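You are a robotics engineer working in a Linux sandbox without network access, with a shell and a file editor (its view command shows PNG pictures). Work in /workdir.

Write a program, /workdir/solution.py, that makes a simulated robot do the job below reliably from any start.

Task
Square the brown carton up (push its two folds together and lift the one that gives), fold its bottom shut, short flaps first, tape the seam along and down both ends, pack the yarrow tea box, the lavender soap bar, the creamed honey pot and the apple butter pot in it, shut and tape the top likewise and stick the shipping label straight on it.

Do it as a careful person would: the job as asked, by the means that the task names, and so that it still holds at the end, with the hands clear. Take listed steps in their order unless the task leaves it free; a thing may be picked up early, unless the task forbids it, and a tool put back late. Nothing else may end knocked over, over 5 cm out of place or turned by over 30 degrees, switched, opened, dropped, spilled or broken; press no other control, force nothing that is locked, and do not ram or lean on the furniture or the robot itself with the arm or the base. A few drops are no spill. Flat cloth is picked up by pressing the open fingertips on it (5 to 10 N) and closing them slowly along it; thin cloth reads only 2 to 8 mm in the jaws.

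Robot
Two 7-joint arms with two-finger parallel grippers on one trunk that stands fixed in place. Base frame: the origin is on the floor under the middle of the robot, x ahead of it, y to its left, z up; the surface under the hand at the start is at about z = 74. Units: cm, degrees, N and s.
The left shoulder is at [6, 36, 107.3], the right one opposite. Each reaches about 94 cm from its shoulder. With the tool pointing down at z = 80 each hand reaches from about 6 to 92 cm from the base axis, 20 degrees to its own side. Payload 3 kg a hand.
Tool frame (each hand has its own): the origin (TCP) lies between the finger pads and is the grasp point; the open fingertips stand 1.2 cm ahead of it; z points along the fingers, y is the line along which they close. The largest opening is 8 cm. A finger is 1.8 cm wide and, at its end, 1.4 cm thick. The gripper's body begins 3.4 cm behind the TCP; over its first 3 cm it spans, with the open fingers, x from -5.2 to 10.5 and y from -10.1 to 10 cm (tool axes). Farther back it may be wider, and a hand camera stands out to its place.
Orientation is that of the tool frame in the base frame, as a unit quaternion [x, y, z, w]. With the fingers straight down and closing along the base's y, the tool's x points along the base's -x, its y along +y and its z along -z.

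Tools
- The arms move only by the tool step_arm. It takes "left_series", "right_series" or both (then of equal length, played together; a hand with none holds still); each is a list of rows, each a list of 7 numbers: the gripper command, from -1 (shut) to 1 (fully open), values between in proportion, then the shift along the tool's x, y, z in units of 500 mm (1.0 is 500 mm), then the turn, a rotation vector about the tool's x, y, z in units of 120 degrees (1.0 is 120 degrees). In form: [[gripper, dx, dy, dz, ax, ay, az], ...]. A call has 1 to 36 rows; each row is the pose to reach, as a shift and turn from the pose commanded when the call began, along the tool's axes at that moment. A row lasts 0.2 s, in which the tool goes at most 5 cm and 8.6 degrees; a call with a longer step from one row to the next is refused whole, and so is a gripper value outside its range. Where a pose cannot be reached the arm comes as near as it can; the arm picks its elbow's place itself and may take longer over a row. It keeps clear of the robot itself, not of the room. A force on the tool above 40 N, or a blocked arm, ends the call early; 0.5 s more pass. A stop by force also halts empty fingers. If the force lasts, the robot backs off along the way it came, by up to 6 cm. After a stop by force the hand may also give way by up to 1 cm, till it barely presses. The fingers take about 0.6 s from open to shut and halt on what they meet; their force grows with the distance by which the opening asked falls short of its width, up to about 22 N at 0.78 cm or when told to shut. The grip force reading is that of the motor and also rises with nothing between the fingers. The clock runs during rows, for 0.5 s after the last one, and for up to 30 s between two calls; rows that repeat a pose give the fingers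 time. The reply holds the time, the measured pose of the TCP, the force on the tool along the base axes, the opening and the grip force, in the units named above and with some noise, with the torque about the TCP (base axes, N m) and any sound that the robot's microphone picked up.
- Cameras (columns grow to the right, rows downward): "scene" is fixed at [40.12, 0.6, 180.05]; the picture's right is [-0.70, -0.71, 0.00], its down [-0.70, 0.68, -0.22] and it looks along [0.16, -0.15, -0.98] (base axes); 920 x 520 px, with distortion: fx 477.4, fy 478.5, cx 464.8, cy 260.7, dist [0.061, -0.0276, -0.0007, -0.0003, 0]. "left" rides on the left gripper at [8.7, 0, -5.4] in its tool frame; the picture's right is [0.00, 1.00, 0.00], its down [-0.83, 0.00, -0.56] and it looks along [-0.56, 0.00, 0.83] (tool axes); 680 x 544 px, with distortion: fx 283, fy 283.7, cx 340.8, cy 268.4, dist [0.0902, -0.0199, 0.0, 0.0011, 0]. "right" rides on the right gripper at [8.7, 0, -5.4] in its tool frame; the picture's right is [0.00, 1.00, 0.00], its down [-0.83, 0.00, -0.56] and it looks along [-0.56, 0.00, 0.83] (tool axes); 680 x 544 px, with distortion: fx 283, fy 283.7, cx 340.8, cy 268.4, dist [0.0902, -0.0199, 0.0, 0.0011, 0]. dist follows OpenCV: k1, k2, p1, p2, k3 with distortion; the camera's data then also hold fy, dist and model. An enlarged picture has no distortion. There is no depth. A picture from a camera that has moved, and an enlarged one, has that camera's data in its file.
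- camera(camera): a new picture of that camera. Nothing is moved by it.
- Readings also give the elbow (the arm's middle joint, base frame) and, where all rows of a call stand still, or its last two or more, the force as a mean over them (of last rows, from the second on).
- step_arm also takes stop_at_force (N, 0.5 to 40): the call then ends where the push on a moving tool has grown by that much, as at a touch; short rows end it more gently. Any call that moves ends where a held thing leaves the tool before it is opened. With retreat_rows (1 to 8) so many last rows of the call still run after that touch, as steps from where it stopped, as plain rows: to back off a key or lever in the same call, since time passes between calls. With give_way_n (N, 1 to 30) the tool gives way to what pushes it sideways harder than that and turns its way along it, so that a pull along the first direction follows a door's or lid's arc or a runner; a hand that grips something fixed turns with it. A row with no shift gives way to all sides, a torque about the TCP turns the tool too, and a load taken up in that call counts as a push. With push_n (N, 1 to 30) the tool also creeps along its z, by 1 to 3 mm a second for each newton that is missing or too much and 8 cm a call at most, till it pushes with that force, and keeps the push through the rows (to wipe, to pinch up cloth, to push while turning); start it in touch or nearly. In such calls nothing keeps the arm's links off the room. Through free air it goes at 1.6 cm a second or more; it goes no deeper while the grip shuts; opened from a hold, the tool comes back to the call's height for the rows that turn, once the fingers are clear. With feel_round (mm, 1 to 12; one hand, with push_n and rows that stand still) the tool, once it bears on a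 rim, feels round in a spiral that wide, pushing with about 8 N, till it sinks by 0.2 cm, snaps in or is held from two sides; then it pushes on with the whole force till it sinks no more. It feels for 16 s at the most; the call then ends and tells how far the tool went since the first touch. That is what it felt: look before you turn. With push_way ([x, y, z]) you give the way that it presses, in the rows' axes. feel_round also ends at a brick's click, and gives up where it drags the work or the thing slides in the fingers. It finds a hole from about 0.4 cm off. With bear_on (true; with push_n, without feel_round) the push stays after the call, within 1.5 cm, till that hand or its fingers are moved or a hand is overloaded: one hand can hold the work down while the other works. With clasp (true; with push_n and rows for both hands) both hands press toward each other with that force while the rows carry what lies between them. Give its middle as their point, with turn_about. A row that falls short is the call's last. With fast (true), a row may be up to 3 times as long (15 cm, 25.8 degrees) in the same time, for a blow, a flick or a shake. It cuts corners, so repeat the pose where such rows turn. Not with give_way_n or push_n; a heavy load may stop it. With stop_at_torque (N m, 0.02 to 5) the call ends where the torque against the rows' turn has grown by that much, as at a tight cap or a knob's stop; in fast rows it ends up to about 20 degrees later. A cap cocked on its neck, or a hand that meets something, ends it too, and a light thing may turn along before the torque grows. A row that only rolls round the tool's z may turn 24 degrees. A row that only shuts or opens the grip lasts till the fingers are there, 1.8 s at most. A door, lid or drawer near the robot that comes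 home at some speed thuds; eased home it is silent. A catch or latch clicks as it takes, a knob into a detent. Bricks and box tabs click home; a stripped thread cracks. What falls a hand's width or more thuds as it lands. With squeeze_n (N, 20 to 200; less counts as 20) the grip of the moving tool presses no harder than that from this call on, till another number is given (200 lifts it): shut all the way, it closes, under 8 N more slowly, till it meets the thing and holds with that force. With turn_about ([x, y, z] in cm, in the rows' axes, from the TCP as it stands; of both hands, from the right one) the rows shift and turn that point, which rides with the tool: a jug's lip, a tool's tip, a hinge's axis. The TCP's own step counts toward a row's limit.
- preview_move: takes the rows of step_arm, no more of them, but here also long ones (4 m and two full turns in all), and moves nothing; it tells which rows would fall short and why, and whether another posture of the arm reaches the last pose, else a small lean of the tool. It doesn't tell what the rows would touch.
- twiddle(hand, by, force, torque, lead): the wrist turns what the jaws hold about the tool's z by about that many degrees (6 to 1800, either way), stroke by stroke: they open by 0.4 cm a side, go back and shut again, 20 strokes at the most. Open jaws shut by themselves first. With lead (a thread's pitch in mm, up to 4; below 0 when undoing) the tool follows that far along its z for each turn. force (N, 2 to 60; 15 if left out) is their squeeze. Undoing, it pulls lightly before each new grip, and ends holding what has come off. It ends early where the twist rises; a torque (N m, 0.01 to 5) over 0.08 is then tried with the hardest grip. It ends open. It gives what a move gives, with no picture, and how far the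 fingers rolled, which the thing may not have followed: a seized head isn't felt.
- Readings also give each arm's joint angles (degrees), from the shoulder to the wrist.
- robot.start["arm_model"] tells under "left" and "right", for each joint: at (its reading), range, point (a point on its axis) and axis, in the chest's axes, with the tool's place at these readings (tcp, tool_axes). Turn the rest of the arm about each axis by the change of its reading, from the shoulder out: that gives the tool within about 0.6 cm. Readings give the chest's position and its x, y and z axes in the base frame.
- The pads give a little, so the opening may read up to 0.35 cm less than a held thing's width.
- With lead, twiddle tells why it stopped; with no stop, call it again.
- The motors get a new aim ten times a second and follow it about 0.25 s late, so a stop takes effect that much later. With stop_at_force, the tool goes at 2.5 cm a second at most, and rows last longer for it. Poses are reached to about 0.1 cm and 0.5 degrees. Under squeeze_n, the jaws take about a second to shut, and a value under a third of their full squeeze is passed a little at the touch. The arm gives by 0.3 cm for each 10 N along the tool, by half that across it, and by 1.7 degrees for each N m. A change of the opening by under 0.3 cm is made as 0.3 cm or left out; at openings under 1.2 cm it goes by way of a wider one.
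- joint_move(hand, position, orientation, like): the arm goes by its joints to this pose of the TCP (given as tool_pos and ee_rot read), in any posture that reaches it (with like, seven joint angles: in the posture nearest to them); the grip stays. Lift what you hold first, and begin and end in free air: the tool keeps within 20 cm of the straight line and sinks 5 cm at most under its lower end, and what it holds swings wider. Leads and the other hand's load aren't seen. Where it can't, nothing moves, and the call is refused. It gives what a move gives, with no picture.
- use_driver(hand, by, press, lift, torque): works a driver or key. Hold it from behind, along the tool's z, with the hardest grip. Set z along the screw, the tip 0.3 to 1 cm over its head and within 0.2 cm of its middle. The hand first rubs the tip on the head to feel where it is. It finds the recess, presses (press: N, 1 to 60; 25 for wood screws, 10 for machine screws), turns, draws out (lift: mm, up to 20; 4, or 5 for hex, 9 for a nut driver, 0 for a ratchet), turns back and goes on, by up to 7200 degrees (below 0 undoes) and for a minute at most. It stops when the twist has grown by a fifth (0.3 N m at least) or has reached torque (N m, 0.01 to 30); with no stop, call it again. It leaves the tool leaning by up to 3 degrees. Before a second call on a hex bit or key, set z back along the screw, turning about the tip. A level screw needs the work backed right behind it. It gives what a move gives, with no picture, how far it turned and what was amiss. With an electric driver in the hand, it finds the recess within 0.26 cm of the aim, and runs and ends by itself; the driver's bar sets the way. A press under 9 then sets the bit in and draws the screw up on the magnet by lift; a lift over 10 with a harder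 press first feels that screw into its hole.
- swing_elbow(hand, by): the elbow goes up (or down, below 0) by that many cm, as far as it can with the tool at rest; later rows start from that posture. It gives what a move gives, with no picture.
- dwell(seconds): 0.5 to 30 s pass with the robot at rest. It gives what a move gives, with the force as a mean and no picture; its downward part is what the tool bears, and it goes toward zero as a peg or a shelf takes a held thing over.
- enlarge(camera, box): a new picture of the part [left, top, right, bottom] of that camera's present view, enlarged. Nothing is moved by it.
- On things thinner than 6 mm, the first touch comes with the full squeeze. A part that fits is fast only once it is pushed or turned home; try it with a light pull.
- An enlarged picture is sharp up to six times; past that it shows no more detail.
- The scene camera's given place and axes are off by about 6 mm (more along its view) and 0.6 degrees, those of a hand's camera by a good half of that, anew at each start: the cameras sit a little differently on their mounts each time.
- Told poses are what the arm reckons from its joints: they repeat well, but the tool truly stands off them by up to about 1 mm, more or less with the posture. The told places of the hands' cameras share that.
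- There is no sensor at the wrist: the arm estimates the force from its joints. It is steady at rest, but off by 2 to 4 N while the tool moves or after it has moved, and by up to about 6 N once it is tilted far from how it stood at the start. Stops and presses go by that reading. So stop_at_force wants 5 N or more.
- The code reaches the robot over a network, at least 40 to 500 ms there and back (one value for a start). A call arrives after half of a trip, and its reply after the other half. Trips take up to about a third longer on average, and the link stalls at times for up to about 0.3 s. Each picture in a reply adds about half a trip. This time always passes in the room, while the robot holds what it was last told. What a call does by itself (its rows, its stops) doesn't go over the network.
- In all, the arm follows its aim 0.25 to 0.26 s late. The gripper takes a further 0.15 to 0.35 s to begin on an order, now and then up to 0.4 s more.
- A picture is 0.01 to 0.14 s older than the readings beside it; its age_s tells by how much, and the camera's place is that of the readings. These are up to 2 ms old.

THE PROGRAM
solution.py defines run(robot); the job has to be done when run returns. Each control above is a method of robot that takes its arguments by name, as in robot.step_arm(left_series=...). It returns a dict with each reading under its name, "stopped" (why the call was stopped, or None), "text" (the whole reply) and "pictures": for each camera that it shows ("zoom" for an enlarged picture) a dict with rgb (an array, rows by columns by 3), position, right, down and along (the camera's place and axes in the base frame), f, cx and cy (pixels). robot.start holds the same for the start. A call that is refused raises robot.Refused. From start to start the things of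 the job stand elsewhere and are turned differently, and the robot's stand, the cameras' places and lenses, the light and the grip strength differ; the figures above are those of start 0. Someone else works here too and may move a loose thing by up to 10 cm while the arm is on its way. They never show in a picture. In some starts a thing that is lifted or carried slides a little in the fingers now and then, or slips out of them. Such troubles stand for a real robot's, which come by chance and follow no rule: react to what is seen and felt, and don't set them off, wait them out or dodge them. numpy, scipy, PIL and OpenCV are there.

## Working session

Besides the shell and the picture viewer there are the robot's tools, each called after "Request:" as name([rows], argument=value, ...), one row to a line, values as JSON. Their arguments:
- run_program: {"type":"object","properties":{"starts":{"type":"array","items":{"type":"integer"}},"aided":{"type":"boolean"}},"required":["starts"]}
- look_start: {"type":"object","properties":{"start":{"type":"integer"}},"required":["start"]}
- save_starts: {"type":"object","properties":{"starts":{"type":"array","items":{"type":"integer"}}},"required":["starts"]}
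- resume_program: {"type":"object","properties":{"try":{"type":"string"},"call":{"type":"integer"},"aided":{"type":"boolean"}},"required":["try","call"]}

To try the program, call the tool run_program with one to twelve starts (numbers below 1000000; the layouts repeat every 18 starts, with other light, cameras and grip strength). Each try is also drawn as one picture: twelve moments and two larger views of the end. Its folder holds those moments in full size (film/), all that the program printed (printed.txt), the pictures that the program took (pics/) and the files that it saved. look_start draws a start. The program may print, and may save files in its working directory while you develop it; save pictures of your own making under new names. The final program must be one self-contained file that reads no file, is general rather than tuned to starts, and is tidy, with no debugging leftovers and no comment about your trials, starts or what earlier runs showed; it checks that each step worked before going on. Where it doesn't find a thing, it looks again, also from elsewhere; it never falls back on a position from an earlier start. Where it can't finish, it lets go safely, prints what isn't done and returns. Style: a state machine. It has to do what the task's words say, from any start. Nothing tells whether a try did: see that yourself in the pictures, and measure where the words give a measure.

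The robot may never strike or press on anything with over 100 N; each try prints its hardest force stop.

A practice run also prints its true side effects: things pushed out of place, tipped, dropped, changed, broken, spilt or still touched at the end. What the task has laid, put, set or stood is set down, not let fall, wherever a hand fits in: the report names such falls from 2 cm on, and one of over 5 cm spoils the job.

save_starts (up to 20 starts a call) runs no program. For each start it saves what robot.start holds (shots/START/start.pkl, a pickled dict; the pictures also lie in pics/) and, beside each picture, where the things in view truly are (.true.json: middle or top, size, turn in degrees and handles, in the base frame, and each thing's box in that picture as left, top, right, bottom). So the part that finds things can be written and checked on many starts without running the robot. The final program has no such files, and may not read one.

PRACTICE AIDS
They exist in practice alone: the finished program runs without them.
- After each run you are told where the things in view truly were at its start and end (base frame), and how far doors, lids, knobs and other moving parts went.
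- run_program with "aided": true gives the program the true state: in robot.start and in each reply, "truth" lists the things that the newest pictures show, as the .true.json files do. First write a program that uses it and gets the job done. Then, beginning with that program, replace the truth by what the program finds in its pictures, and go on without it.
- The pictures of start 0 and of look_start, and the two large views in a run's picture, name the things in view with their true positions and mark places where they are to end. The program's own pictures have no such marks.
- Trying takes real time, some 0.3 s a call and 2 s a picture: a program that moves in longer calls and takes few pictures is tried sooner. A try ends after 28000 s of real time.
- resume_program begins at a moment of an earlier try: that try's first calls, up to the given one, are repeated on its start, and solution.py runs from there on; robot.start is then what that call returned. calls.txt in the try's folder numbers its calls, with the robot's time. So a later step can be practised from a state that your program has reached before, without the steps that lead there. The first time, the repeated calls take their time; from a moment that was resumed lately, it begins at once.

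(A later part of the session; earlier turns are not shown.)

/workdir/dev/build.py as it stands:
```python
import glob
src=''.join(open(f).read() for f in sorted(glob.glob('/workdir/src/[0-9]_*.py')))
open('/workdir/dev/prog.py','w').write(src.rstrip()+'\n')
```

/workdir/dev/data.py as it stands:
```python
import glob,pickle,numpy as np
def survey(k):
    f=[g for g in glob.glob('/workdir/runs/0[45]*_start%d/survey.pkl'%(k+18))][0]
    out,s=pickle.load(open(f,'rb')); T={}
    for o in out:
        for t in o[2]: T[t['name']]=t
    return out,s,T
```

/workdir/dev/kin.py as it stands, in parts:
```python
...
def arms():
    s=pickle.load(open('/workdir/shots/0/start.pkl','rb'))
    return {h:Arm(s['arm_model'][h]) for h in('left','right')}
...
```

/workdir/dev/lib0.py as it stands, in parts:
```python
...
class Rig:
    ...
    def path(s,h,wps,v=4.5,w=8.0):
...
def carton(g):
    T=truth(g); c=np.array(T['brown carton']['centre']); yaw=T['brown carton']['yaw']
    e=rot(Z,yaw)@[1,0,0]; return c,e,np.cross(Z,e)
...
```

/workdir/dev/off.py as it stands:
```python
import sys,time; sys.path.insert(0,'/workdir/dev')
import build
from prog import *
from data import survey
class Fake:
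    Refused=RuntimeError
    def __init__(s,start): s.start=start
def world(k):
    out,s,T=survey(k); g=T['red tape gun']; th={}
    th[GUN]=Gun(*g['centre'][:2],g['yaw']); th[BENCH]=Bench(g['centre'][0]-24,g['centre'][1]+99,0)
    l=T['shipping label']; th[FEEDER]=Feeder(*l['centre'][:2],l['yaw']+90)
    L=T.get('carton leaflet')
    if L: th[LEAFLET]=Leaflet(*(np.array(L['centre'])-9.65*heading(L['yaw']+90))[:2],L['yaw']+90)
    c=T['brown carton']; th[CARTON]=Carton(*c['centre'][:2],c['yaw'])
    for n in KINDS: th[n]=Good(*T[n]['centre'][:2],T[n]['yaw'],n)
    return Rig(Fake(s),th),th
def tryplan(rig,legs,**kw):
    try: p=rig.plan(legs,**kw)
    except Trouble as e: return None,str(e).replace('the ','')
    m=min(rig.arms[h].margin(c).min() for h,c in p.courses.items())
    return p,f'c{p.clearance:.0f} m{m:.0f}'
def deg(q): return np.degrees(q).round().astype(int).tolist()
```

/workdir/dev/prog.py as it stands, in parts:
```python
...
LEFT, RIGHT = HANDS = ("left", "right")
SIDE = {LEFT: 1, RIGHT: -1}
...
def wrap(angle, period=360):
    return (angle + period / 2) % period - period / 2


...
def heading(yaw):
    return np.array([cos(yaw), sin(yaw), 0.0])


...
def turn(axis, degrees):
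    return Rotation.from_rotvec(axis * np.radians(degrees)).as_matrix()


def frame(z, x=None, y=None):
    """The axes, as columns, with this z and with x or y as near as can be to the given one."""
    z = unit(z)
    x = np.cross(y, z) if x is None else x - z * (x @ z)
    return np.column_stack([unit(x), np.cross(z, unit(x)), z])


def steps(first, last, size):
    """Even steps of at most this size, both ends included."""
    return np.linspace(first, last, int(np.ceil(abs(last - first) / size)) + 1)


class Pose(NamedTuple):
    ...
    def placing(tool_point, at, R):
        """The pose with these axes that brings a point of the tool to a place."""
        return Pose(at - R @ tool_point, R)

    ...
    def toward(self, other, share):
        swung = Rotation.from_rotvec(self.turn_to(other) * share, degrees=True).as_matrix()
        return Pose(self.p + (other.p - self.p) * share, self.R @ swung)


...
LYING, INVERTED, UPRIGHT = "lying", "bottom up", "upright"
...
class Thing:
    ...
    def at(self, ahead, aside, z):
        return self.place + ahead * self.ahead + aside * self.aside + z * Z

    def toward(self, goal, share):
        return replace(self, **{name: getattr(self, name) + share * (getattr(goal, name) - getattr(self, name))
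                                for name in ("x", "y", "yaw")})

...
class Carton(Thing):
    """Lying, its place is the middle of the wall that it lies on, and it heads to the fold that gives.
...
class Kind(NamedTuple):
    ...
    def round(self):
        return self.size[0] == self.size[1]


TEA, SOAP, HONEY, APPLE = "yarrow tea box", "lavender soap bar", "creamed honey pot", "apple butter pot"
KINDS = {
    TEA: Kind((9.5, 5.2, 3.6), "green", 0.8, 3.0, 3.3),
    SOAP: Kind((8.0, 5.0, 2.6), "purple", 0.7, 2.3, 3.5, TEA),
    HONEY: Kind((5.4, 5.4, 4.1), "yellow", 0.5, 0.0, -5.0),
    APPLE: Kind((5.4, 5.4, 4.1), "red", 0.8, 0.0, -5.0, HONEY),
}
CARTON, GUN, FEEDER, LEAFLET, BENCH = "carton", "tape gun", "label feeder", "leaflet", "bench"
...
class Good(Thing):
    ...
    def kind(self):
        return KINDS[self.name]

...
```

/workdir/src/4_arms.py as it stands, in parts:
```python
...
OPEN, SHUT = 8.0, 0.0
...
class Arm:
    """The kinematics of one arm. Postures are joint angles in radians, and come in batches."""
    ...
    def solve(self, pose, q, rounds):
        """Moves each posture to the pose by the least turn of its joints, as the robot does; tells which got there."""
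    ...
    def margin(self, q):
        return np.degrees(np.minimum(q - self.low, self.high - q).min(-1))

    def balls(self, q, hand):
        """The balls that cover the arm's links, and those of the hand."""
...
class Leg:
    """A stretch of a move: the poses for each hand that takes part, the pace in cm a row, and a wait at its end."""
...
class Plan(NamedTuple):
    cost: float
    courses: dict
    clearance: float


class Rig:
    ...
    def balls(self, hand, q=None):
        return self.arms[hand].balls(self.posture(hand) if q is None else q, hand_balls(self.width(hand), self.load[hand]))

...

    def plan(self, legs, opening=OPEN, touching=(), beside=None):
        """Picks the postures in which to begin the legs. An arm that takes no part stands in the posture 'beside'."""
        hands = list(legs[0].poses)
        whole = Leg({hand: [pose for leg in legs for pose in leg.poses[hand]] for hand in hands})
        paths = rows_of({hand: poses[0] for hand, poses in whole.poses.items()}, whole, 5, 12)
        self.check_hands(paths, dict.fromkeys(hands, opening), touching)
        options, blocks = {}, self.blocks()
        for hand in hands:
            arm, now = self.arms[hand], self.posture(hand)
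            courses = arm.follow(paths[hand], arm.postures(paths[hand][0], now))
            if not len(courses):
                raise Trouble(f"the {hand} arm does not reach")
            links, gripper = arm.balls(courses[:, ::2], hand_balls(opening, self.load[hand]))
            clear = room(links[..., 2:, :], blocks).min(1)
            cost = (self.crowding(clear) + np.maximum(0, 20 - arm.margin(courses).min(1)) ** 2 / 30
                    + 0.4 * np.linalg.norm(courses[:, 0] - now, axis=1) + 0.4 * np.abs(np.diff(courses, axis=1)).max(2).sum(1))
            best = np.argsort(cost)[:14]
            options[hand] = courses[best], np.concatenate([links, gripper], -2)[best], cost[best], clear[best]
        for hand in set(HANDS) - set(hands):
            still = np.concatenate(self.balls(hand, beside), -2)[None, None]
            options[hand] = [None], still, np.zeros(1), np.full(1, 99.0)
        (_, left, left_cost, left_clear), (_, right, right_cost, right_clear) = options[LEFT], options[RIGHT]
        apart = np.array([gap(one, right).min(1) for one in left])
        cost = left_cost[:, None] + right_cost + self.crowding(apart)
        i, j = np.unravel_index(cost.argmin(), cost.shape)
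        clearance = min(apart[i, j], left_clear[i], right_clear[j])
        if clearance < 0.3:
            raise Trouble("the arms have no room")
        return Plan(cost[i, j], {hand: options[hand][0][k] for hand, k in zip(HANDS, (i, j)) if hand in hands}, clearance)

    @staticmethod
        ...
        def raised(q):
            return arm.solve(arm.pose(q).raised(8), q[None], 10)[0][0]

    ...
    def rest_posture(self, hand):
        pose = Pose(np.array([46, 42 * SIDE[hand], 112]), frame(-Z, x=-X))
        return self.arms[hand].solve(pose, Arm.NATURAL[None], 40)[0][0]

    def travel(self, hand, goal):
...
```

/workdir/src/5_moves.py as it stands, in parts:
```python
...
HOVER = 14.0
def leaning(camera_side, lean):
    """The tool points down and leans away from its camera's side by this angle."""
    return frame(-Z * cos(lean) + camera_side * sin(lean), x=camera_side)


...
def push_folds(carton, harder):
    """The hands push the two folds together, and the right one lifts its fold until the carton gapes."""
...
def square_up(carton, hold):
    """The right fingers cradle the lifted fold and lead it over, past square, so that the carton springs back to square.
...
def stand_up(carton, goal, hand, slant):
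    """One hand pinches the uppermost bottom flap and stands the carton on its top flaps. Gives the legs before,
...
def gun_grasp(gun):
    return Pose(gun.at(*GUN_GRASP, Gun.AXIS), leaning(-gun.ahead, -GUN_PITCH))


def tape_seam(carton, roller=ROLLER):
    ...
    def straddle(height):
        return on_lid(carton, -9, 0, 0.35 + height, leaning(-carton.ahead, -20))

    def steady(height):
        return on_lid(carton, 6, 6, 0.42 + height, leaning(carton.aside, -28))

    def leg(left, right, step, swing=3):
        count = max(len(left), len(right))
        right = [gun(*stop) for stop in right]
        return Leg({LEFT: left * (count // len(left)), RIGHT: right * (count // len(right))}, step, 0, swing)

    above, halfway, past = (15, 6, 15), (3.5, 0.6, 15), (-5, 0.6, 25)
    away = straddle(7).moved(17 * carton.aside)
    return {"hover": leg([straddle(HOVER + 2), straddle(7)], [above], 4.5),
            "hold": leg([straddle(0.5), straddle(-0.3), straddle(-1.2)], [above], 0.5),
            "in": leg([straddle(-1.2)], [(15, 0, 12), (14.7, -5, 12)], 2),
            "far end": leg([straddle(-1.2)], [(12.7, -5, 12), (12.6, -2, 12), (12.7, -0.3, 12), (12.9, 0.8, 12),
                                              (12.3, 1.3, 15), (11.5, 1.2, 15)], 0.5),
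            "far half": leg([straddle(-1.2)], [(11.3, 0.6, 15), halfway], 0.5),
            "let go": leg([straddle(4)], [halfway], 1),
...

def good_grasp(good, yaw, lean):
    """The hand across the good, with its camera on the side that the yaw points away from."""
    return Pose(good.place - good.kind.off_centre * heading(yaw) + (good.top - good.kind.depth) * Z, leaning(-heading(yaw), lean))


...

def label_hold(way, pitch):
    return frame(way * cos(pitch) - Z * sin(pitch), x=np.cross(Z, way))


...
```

```bash
cd /workdir && python - <<'EOF'
p='/workdir/src/5_moves.py'; s=open(p).read()
s=s.replace("(3.5, 0.6, 15)","(3.5, 0.6, 13)").replace("leaning(-carton.ahead, -20))","leaning(-carton.ahead, -22))")
a=s.index("def good_grasp("); b=s.index("def label_hold(")
s=s[:a]+'''class Grasp(NamedTuple):
    """How the left hand carries a good: its yaw at the start and at the end, its lean, and how high it goes."""
    yaw: float
    goal_yaw: float
    lean: float
    height: float


def carry(good, goal, grasp):
    """Gives the legs to take the good, to lift and bring it, to set it down and to leave it."""
    def holding(thing, yaw):
        place = thing.place - thing.kind.off_centre * heading(yaw) + (thing.top - thing.kind.depth) * Z
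        return Pose(place, leaning(-heading(yaw), grasp.lean))

    take = holding(good, grasp.yaw if good.kind.round else grasp.yaw + wrap(good.yaw - grasp.yaw, 180))
    put = holding(goal, grasp.goal_yaw if good.kind.round else grasp.goal_yaw + wrap(goal.yaw - grasp.goal_yaw, 180))
    lifted, above = take.raised(grasp.height), put.raised(take.p[2] + grasp.height - put.p[2])
    over = [Pose(lifted.toward(above, share).p, leaning(-heading(grasp.yaw + share * (grasp.goal_yaw - grasp.yaw)), grasp.lean))
            for share in steps(0, 1, 0.125)[1:-1]]
    return ([Leg({LEFT: [take.raised(9), take.raised(3)]}), Leg({LEFT: [take]}, 1.2)],
            [Leg({LEFT: [take.raised(2)]}, 1.0), Leg({LEFT: [lifted, *over, above]}, 3.5)],
            [Leg({LEFT: [above, put.raised(2.5)]}, 3.5), Leg({LEFT: [put]}, 0.6)],
            [Leg({LEFT: [put.raised(3)]}, 1.5), Leg({LEFT: [above.raised(max(0, 9 - grasp.height))]})])


def slide(good, goal, hand, yaw, roll):
    """Fingertips press on a good that cannot be taken, and slide it over the table. With a roll, the hand is open
    and presses with its outer finger alone, which reaches farther."""
    R = leaning(-heading(yaw), 0 if roll else 8) @ turn(X, -roll)
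    pad = np.array([0, np.sign(roll) * OPEN / 2, 1.2])

    def pads(where, height):
        return Pose.placing(pad, where.place + (good.top + height) * Z, R)

    return [Leg({hand: [pads(good, 10), pads(good, 1.5)]}), Leg({hand: [pads(good, -0.3)]}, 0.4),
            Leg({hand: [pads(goal, -0.3)]}, 0.8), Leg({hand: [pads(goal, 1.5)]}, 0.6), Leg({hand: [pads(goal, 10)]})]


def take_gun(gun):
    grasp = gun_grasp(gun)
    return ([Leg({RIGHT: [grasp.raised(HOVER), grasp.raised(4)]}), Leg({RIGHT: [grasp]}, 1.5)],
            [Leg({RIGHT: [grasp.raised(4)]}, 1.0), Leg({RIGHT: [grasp.raised(26)]}, 2.5)])


'''+s[b:]
open(p,'w').write(s)

p='/workdir/src/4_arms.py'; s=open(p).read()
s=s.replace('''        pose = Pose(np.array([46, 42 * SIDE[hand], 112]), frame(-Z, x=-X))
        return self.arms[hand].solve(pose, Arm.NATURAL[None], 40)[0][0]
''','''        """High beside the work, with the camera on it."""
        pose = Pose(np.array([54, 36 * SIDE[hand] - 16, 113]), frame(-Z, x=-heading(-75 * SIDE[hand])))
        return self.arms[hand].solve(pose, Arm.NATURAL[None], 40)[0][0]
''')
s=s.replace('''    courses: dict
    clearance: float
''','''    courses: dict
    clearance: float
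    margin: float
''')
s=s.replace('''        return Plan(cost[i, j], {hand: options[hand][0][k] for hand, k in zip(HANDS, (i, j)) if hand in hands}, clearance)
''','''        courses = {hand: options[hand][0][k] for hand, k in zip(HANDS, (i, j)) if hand in hands}
        return Plan(cost[i, j], courses, clearance, min(self.arms[hand].margin(courses[hand]).min() for hand in hands))
''')
s=s.replace('''An arm that takes no part stands in the posture 'beside'."""''','''An arm that takes no part stays, or rests."""''')
s=s.replace("touching=(), beside=None):","touching=(), other_rests=False):")
s=s.replace("self.balls(hand, beside)","self.balls(hand, self.rest_posture(hand) if other_rests else None)")
open(p,'w').write(s)
EOF
cat > /tmp/a.py <<'EOF'
import sys; sys.path.insert(0,'/workdir/dev')
from off import *
rig,th=world(11)
for n in list(KINDS)+[GUN,FEEDER]: del th[n]
print([ (deg(rig.rest_posture(h)), rig.arms[h].pose(rig.rest_posture(h)).p.round()) for h in HANDS])
for xy in ((48,-25),(48,-41),(52,-33),(56,-25),(56,-41),(65,-36)):
    c=Carton(*xy,-90,LYING,93); th[CARTON]=c; g=Carton(max(54,xy[0]),-22,60,INVERTED,90)
    for h in HANDS:
        print(xy,h,[(s,tryplan(rig,sum(stand_up(c,g,h,s),[]),touching=[CARTON],other_rests=True)[1][:9]) for s in (-45,-25,0,25,45)])
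for xy in ((48,-14),(48,-30),(56,-14),(56,-30),(65,-25),(65,-30)):
    c=Carton(*xy,-90,LYING,2); th[CARTON]=c
    print(xy,tryplan(rig,push_folds(c,0),opening=5.2,touching=[CARTON])[1],tryplan(rig,square_up(replace(c,corner=18),8),opening=6,touching=[CARTON])[1])
th[CARTON]=c=Carton(56,-22,60,UPRIGHT,90,-70,0,-70,0)
for O in ((50,-22,60),(56,-22,60),(56,-22,50),(63,-19,50),(63,-15,50)):
  th[CARTON]=c=replace(c,x=O[0],y=O[1],yaw=O[2])
  for n in (TEA,HONEY):
    g=Good(58,14,20,n); row=[]
    for gy in (O[2]+90-360,O[2]-90):
      sgn=1 if gy<-100 else -1
      goal=Good(*c.at(0,sgn*g.kind.aside,0)[:2],O[2]+90,n,74.35)
      for y in (20,-160):
        row.append((gy,y,tryplan(rig,sum(carry(g,goal,Grasp(y,gy,17,22)),[]),touching=[CARTON],other_rests=True)[1][:9]))
    print(O,n[:5],row)
EOF
python /tmp/a.py
```

```text
[([9, -9, 9, 120, 2, 69, -58], array([ 54.,  20., 113.])), ([-12, -9, -7, 120, -1, 69, -93], array([ 54., -52., 113.]))]
(48, -25) left [(-45, 'left arm '), (-25, 'left arm '), (0, 'left arm '), (25, 'left arm '), (45, 'left arm ')]
(48, -25) right [(-45, 'right arm'), (-25, 'right arm'), (0, 'right arm'), (25, 'right arm'), (45, 'right arm')]
(48, -41) left [(-45, 'left arm '), (-25, 'left arm '), (0, 'left arm '), (25, 'left arm '), (45, 'left arm ')]
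(48, -41) right [(-45, 'right arm'), (-25, 'right arm'), (0, 'right arm'), (25, 'right arm'), (45, 'right arm')]
(52, -33) left [(-45, 'left arm '), (-25, 'left arm '), (0, 'left arm '), (25, 'left arm '), (45, 'left arm ')]
(52, -33) right [(-45, 'right arm'), (-25, 'right arm'), (0, 'right arm'), (25, 'right arm'), (45, 'right arm')]
(56, -25) left [(-45, 'left arm '), (-25, 'left arm '), (0, 'left arm '), (25, 'left arm '), (45, 'left arm ')]
(56, -25) right [(-45, 'right arm'), (-25, 'right arm'), (0, 'right arm'), (25, 'right arm'), (45, 'right arm')]
(56, -41) left [(-45, 'left arm '), (-25, 'left arm '), (0, 'left arm '), (25, 'left arm '), (45, 'left arm ')]
(56, -41) right [(-45, 'right arm'), (-25, 'right arm'), (0, 'right arm'), (25, 'right arm'), (45, 'c9 m10')]
(65, -36) left [(-45, 'left arm '), (-25, 'left arm '), (0, 'left arm '), (25, 'left arm '), (45, 'left arm ')]
(65, -36) right [(-45, 'right arm'), (-25, 'right arm'), (0, 'right arm'), (25, 'c12 m5'), (45, 'c9 m16')]
(48, -14) c15 m22 c9 m23
(48, -30) c14 m25 c9 m24
(56, -14) c15 m37 c9 m38
(56, -30) c14 m40 c9 m26
(65, -25) c14 m37 left arm does not reach
(65, -30) c14 m29 left arm does not reach
(50, -22, 60) yarro [(-210, 20, 'c1 m40'), (-210, -160, 'c1 m42'), (-30, 20, 'c3 m19'), (-30, -160, 'c3 m21')]
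(50, -22, 60) cream [(-210, 20, 'arms have'), (-210, -160, 'arms have'), (-30, 20, 'c4 m32'), (-30, -160, 'c4 m34')]
(56, -22, 60) yarro [(-210, 20, 'c1 m38'), (-210, -160, 'c1 m40'), (-30, 20, 'left arm '), (-30, -160, 'left arm ')]
(56, -22, 60) cream [(-210, 20, 'c0 m10'), (-210, -160, 'c0 m10'), (-30, 20, 'c4 m25'), (-30, -160, 'c4 m26')]
(56, -22, 50) yarro [(-220, 20, 'c1 m26'), (-220, -160, 'c1 m27'), (-40, 20, 'left arm '), (-40, -160, 'left arm ')]
(56, -22, 50) cream [(-220, 20, 'c1 m31'), (-220, -160, 'c1 m29'), (-40, 20, 'c4 m33'), (-40, -160, 'c4 m31')]
(63, -19, 50) yarro [(-220, 20, 'c1 m32'), (-220, -160, 'c1 m28'), (-40, 20, 'left arm '), (-40, -160, 'left arm ')]
(63, -19, 50) cream [(-220, 20, 'c1 m24'), (-220, -160, 'c1 m25'), (-40, 20, 'left arm '), (-40, -160, 'left arm ')]
(63, -15, 50) yarro [(-220, 20, 'c1 m29'), (-220, -160, 'c1 m32'), (-40, 20, 'left arm '), (-40, -160, 'left arm ')]
(63, -15, 50) cream [(-220, 20, 'c1 m30'), (-220, -160, 'c1 m26'), (-40, 20, 'c4 m34'), (-40, -160, 'c4 m34')]
```

```bash
cd /workdir; ls; ls src dev; wc -l src/*; cat src/1_base.py; cat src/2_things.py
```

```text
dev
pics
runs
shots
solution.py
src
start0
dev:
__pycache__
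bik.py
build.py
data.py
fastik.py
kin.py
layouts.py
lib0.py
m0.jpg
m1.jpg
m2.jpg
mont.py
off.py
prog.py
rect.py
t.jpg
t.png
t1.py
t2.jpg
t2.py
t3.py
t4.py

src:
1_base.py
2_things.py
4_arms.py
5_moves.py
  132 src/1_base.py
  167 src/2_things.py
  337 src/4_arms.py
  323 src/5_moves.py
  959 total
"""Sets up the brown carton, packs it, tapes it shut and labels it, with two arms.

The job is a state machine (class Job). Each state looks at the things it needs, works out the hands'
paths from what it saw, picks arm postures that keep clear of the room, moves, and checks the result.
Lengths are in cm, angles in degrees and forces in N, all in the robot's base frame.
"""
from collections import Counter
from dataclasses import dataclass, field, replace
from itertools import combinations, product
from typing import NamedTuple

import cv2
import numpy as np
from scipy.optimize import least_squares
from scipy.spatial.transform import Rotation

LEFT, RIGHT = HANDS = ("left", "right")
SIDE = {LEFT: 1, RIGHT: -1}
OTHER = {LEFT: RIGHT, RIGHT: LEFT}
X, Y, Z = np.eye(3)
TABLE = 74.0


class Trouble(Exception):
    """A step did not go as it should."""


class Blocked(Trouble):
    """A thing stands where a hand has to go."""

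    def __init__(self, name):
        super().__init__(f"the {name} is in the way")
        self.name = name


# ------------------------------------------------------------------------------------------ geometry

def sin(degrees):
    return np.sin(np.radians(degrees))


def cos(degrees):
    return np.cos(np.radians(degrees))


def wrap(angle, period=360):
    return (angle + period / 2) % period - period / 2


def unit(v):
    return v / np.linalg.norm(v, axis=-1, keepdims=True)


def heading(yaw):
    return np.array([cos(yaw), sin(yaw), 0.0])


def yaw_of(v):
    return float(np.degrees(np.arctan2(v[1], v[0])))


def turn(axis, degrees):
    return Rotation.from_rotvec(axis * np.radians(degrees)).as_matrix()


def frame(z, x=None, y=None):
    """The axes, as columns, with this z and with x or y as near as can be to the given one."""
    z = unit(z)
    x = np.cross(y, z) if x is None else x - z * (x @ z)
    return np.column_stack([unit(x), np.cross(z, unit(x)), z])


def steps(first, last, size):
    """Even steps of at most this size, both ends included."""
    return np.linspace(first, last, int(np.ceil(abs(last - first) / size)) + 1)


class Pose(NamedTuple):
    p: np.ndarray
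    R: np.ndarray

    @staticmethod
    def placing(tool_point, at, R):
        """The pose with these axes that brings a point of the tool to a place."""
        return Pose(at - R @ tool_point, R)

    def moved(self, shift):
        return Pose(self.p + shift, self.R)

    def raised(self, height):
        return self.moved(height * Z)

    def turn_to(self, other):
        return Rotation.from_matrix(self.R.T @ other.R).as_rotvec(degrees=True)

    def rows_to(self, other, step, swing):
        far, wide = np.linalg.norm(other.p - self.p), np.linalg.norm(self.turn_to(other))
        return max(1, int(np.ceil(max(far / step, wide / swing))))

    def toward(self, other, share):
        swung = Rotation.from_rotvec(self.turn_to(other) * share, degrees=True).as_matrix()
        return Pose(self.p + (other.p - self.p) * share, self.R @ swung)


class Block(NamedTuple):
    """A cuboid, or a cylinder round its third axis."""
    centre: np.ndarray
    axes: np.ndarray
    half: np.ndarray
    round: bool = False

    @staticmethod
    def standing(place, yaw, size, foot=TABLE, round=False):
        return Block(np.array([place[0], place[1], foot + size[2] / 2]), turn(Z, yaw), np.array(size) / 2, round)

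    def distance(self, points):
        """How far the points are outside the block; below zero inside."""
        local = (points - self.centre) @ self.axes
        over = np.abs(local) - self.half
        if self.round:
            over = np.stack([np.hypot(local[..., 0], local[..., 1]) - self.half[0], over[..., 2]], -1)
        return np.linalg.norm(np.maximum(over, 0), axis=-1) + np.minimum(over.max(-1), 0)

    def hides(self, eye, points):
        """Which of the points lie behind the block, seen from the eye."""
        half = self.half * ([0.85, 0.85, 1] if self.round else 1) - 0.03
        start, rays = (eye - self.centre) @ self.axes, (points - eye) @ self.axes + 1e-9
        one, two = (-half - start) / rays, (half - start) / rays
        enter, leave = np.minimum(one, two).max(1), np.maximum(one, two).min(1)
        return (enter < leave) & (enter < 1) & (leave > 0)


# -------------------------------------------------------------------------------- shapes of the things

LENGTH, WIDTH, WALL, FLAP, CARD = 24.0, 17.0, 10.1, 8.6, 0.35
LYING, INVERTED, UPRIGHT = "lying", "bottom up", "upright"


@dataclass(frozen=True)
class Thing:
    x: float
    y: float
    yaw: float

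    @property
    def place(self):
        return np.array([self.x, self.y, 0.0])

    @property
    def ahead(self):
        return heading(self.yaw)

    @property
    def aside(self):
        return heading(self.yaw + 90)

    def at(self, ahead, aside, z):
        return self.place + ahead * self.ahead + aside * self.aside + z * Z

    def toward(self, goal, share):
        return replace(self, **{name: getattr(self, name) + share * (getattr(goal, name) - getattr(self, name))
                                for name in ("x", "y", "yaw")})

    def way_to(self, goal, step=1.5, swing=4):
        count = max(np.linalg.norm(goal.place - self.place) / step, abs(goal.yaw - self.yaw) / swing, 1)
        return [self.toward(goal, share) for share in steps(0, 1, 1 / count)]

    def is_near(self, other, far, wide):
        return np.linalg.norm(self.place - other.place) < far and abs(wrap(self.yaw - other.yaw, 180)) < wide


@dataclass(frozen=True)
class Carton(Thing):
    """Lying, its place is the middle of the wall that it lies on, and it heads to the fold that gives.
    Standing, its place is its middle, and it heads along the seam, away from the robot.
    The four upper flaps are at 0 in line with their walls and at 90 when shut."""
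    stance: str = LYING
    corner: float = 2.0
    right: float = 0.0
    far: float = 0.0
    left: float = 0.0
    near: float = 0.0

    @property
    def rim(self):
        return TABLE + WALL + (FLAP if self.stance == INVERTED else CARD - 0.05)

    def blocks(self):
        one, two, up = (self.ahead, Z, -self.aside) if self.stance == LYING else (self.ahead, self.aside, Z)
        long, short = LENGTH * one, WIDTH * (cos(self.corner) * one + sin(self.corner) * two)
        first = self.at(0, 0, TABLE + CARD) if self.stance == LYING else self.at(0, 0, self.rim - WALL / 2) - short / 2
        folds = first - long / 2 + np.array([0 * long, long, long + short, short])
        panels = []
        for i, angle in enumerate((self.right, self.far, self.left, self.near)):
            span = folds[(i + 1) % 4] - folds[i]
            along, half, high = unit(span), np.linalg.norm(span) / 2, WALL / 2 - CARD * (i % 2)
            out = np.cross(along, up)
            middle = folds[i] + span / 2 + out * CARD / 2
            panels.append(Block(middle, np.column_stack([along, up, out]), np.array([half, WALL / 2, CARD / 2])))
            for end, bend in ((1, angle), (-1, 90 * (self.stance == UPRIGHT))):
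                way = end * up * cos(bend) - out * sin(bend)
                face = end * up * sin(bend) + out * cos(bend)
                hinge = middle + end * high * up - out * CARD / 2
                panels.append(Block(hinge + way * FLAP / 2 + face * CARD / 2, np.column_stack([along, way, face]),
                                    np.array([half - 0.35, FLAP / 2, CARD / 2])))
        return panels


class Kind(NamedTuple):
    """One of the goods: its looks, how it is held, and its place in the carton."""
    size: tuple
    colour: str
    depth: float        # of the grasp under its top
    off_centre: float   # of the grasp, toward the hand's camera
    aside: float        # of its place from the carton's middle
    rests_on: str = ""

    @property
    def round(self):
        return self.size[0] == self.size[1]


TEA, SOAP, HONEY, APPLE = "yarrow tea box", "lavender soap bar", "creamed honey pot", "apple butter pot"
KINDS = {
    TEA: Kind((9.5, 5.2, 3.6), "green", 0.8, 3.0, 3.3),
    SOAP: Kind((8.0, 5.0, 2.6), "purple", 0.7, 2.3, 3.5, TEA),
    HONEY: Kind((5.4, 5.4, 4.1), "yellow", 0.5, 0.0, -5.0),
    APPLE: Kind((5.4, 5.4, 4.1), "red", 0.8, 0.0, -5.0, HONEY),
}
CARTON, GUN, FEEDER, LEAFLET, BENCH = "carton", "tape gun", "label feeder", "leaflet", "bench"


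@dataclass(frozen=True)
class Good(Thing):
    name: str
    foot: float = TABLE

    @property
    def kind(self):
        return KINDS[self.name]

    @property
    def top(self):
        return self.foot + self.kind.size[2]

    def blocks(self):
        return [Block.standing(self.place, self.yaw, self.kind.size, self.foot, self.kind.round)]


@dataclass(frozen=True)
class Label(Thing):
    """Heads from its barcode end, which hangs over the feeder's edge, to its other end."""
    z: float = TABLE + 7.5
    LENGTH, WIDTH = 11.4, 7.6

    def blocks(self):
        return [Block.standing(self.place, self.yaw, (self.LENGTH, self.WIDTH, 0.1), self.z - 0.1)]


@dataclass(frozen=True)
class Feeder(Label):
    """The feeder with the label on it; its place is the label's."""

    def blocks(self):
        return super().blocks() + [Block.standing(self.at(2.6, 0, 0), self.yaw, (11.8, 12.0, 7.4))]


@dataclass(frozen=True)
class Gun(Thing):
    """Lies on its side and heads from its handle to its roller."""
    AXIS = TABLE + 2.9

    def blocks(self):
        return [Block.standing(self.at(-8.9, -1.7, 0), self.yaw, (12.8, 2.2, 3.0), self.AXIS - 1.5),
                Block.standing(self.at(3.7, 0.75, 0), self.yaw, (11.0, 11.0, 4.8), self.AXIS - 2.4, True),
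                Block.standing(self.at(14.1, -4.75, 0), self.yaw, (2.5, 2.5, 5.2), self.AXIS - 2.6, True)]


@dataclass(frozen=True)
class Leaflet(Thing):
    """Leans back from the middle of its foot, the way it heads."""
    WIDTH, SLOPE, LEAN = 42.0, 32.4, 35.0

    def blocks(self):
        way = cos(self.LEAN) * Z + sin(self.LEAN) * self.ahead
        back = np.cross(self.aside, way)
        return [Block(self.at(0, 0, TABLE) + way * self.SLOPE / 2 + 4 * back, np.column_stack([self.aside, way, back]),
                      np.array([self.WIDTH / 2, self.SLOPE / 2, 4]))]


@dataclass(frozen=True)
class Bench(Thing):
    """Its place is the left end of its front edge. The strip at its back holds stores and is kept clear of."""

    def blocks(self):
        return [Block.standing(self.at(30, -50, 0), self.yaw, (200, 300, 20), TABLE - 20),
                Block.standing(self.at(70, -50, 0), self.yaw, (30, 300, 18))]
```

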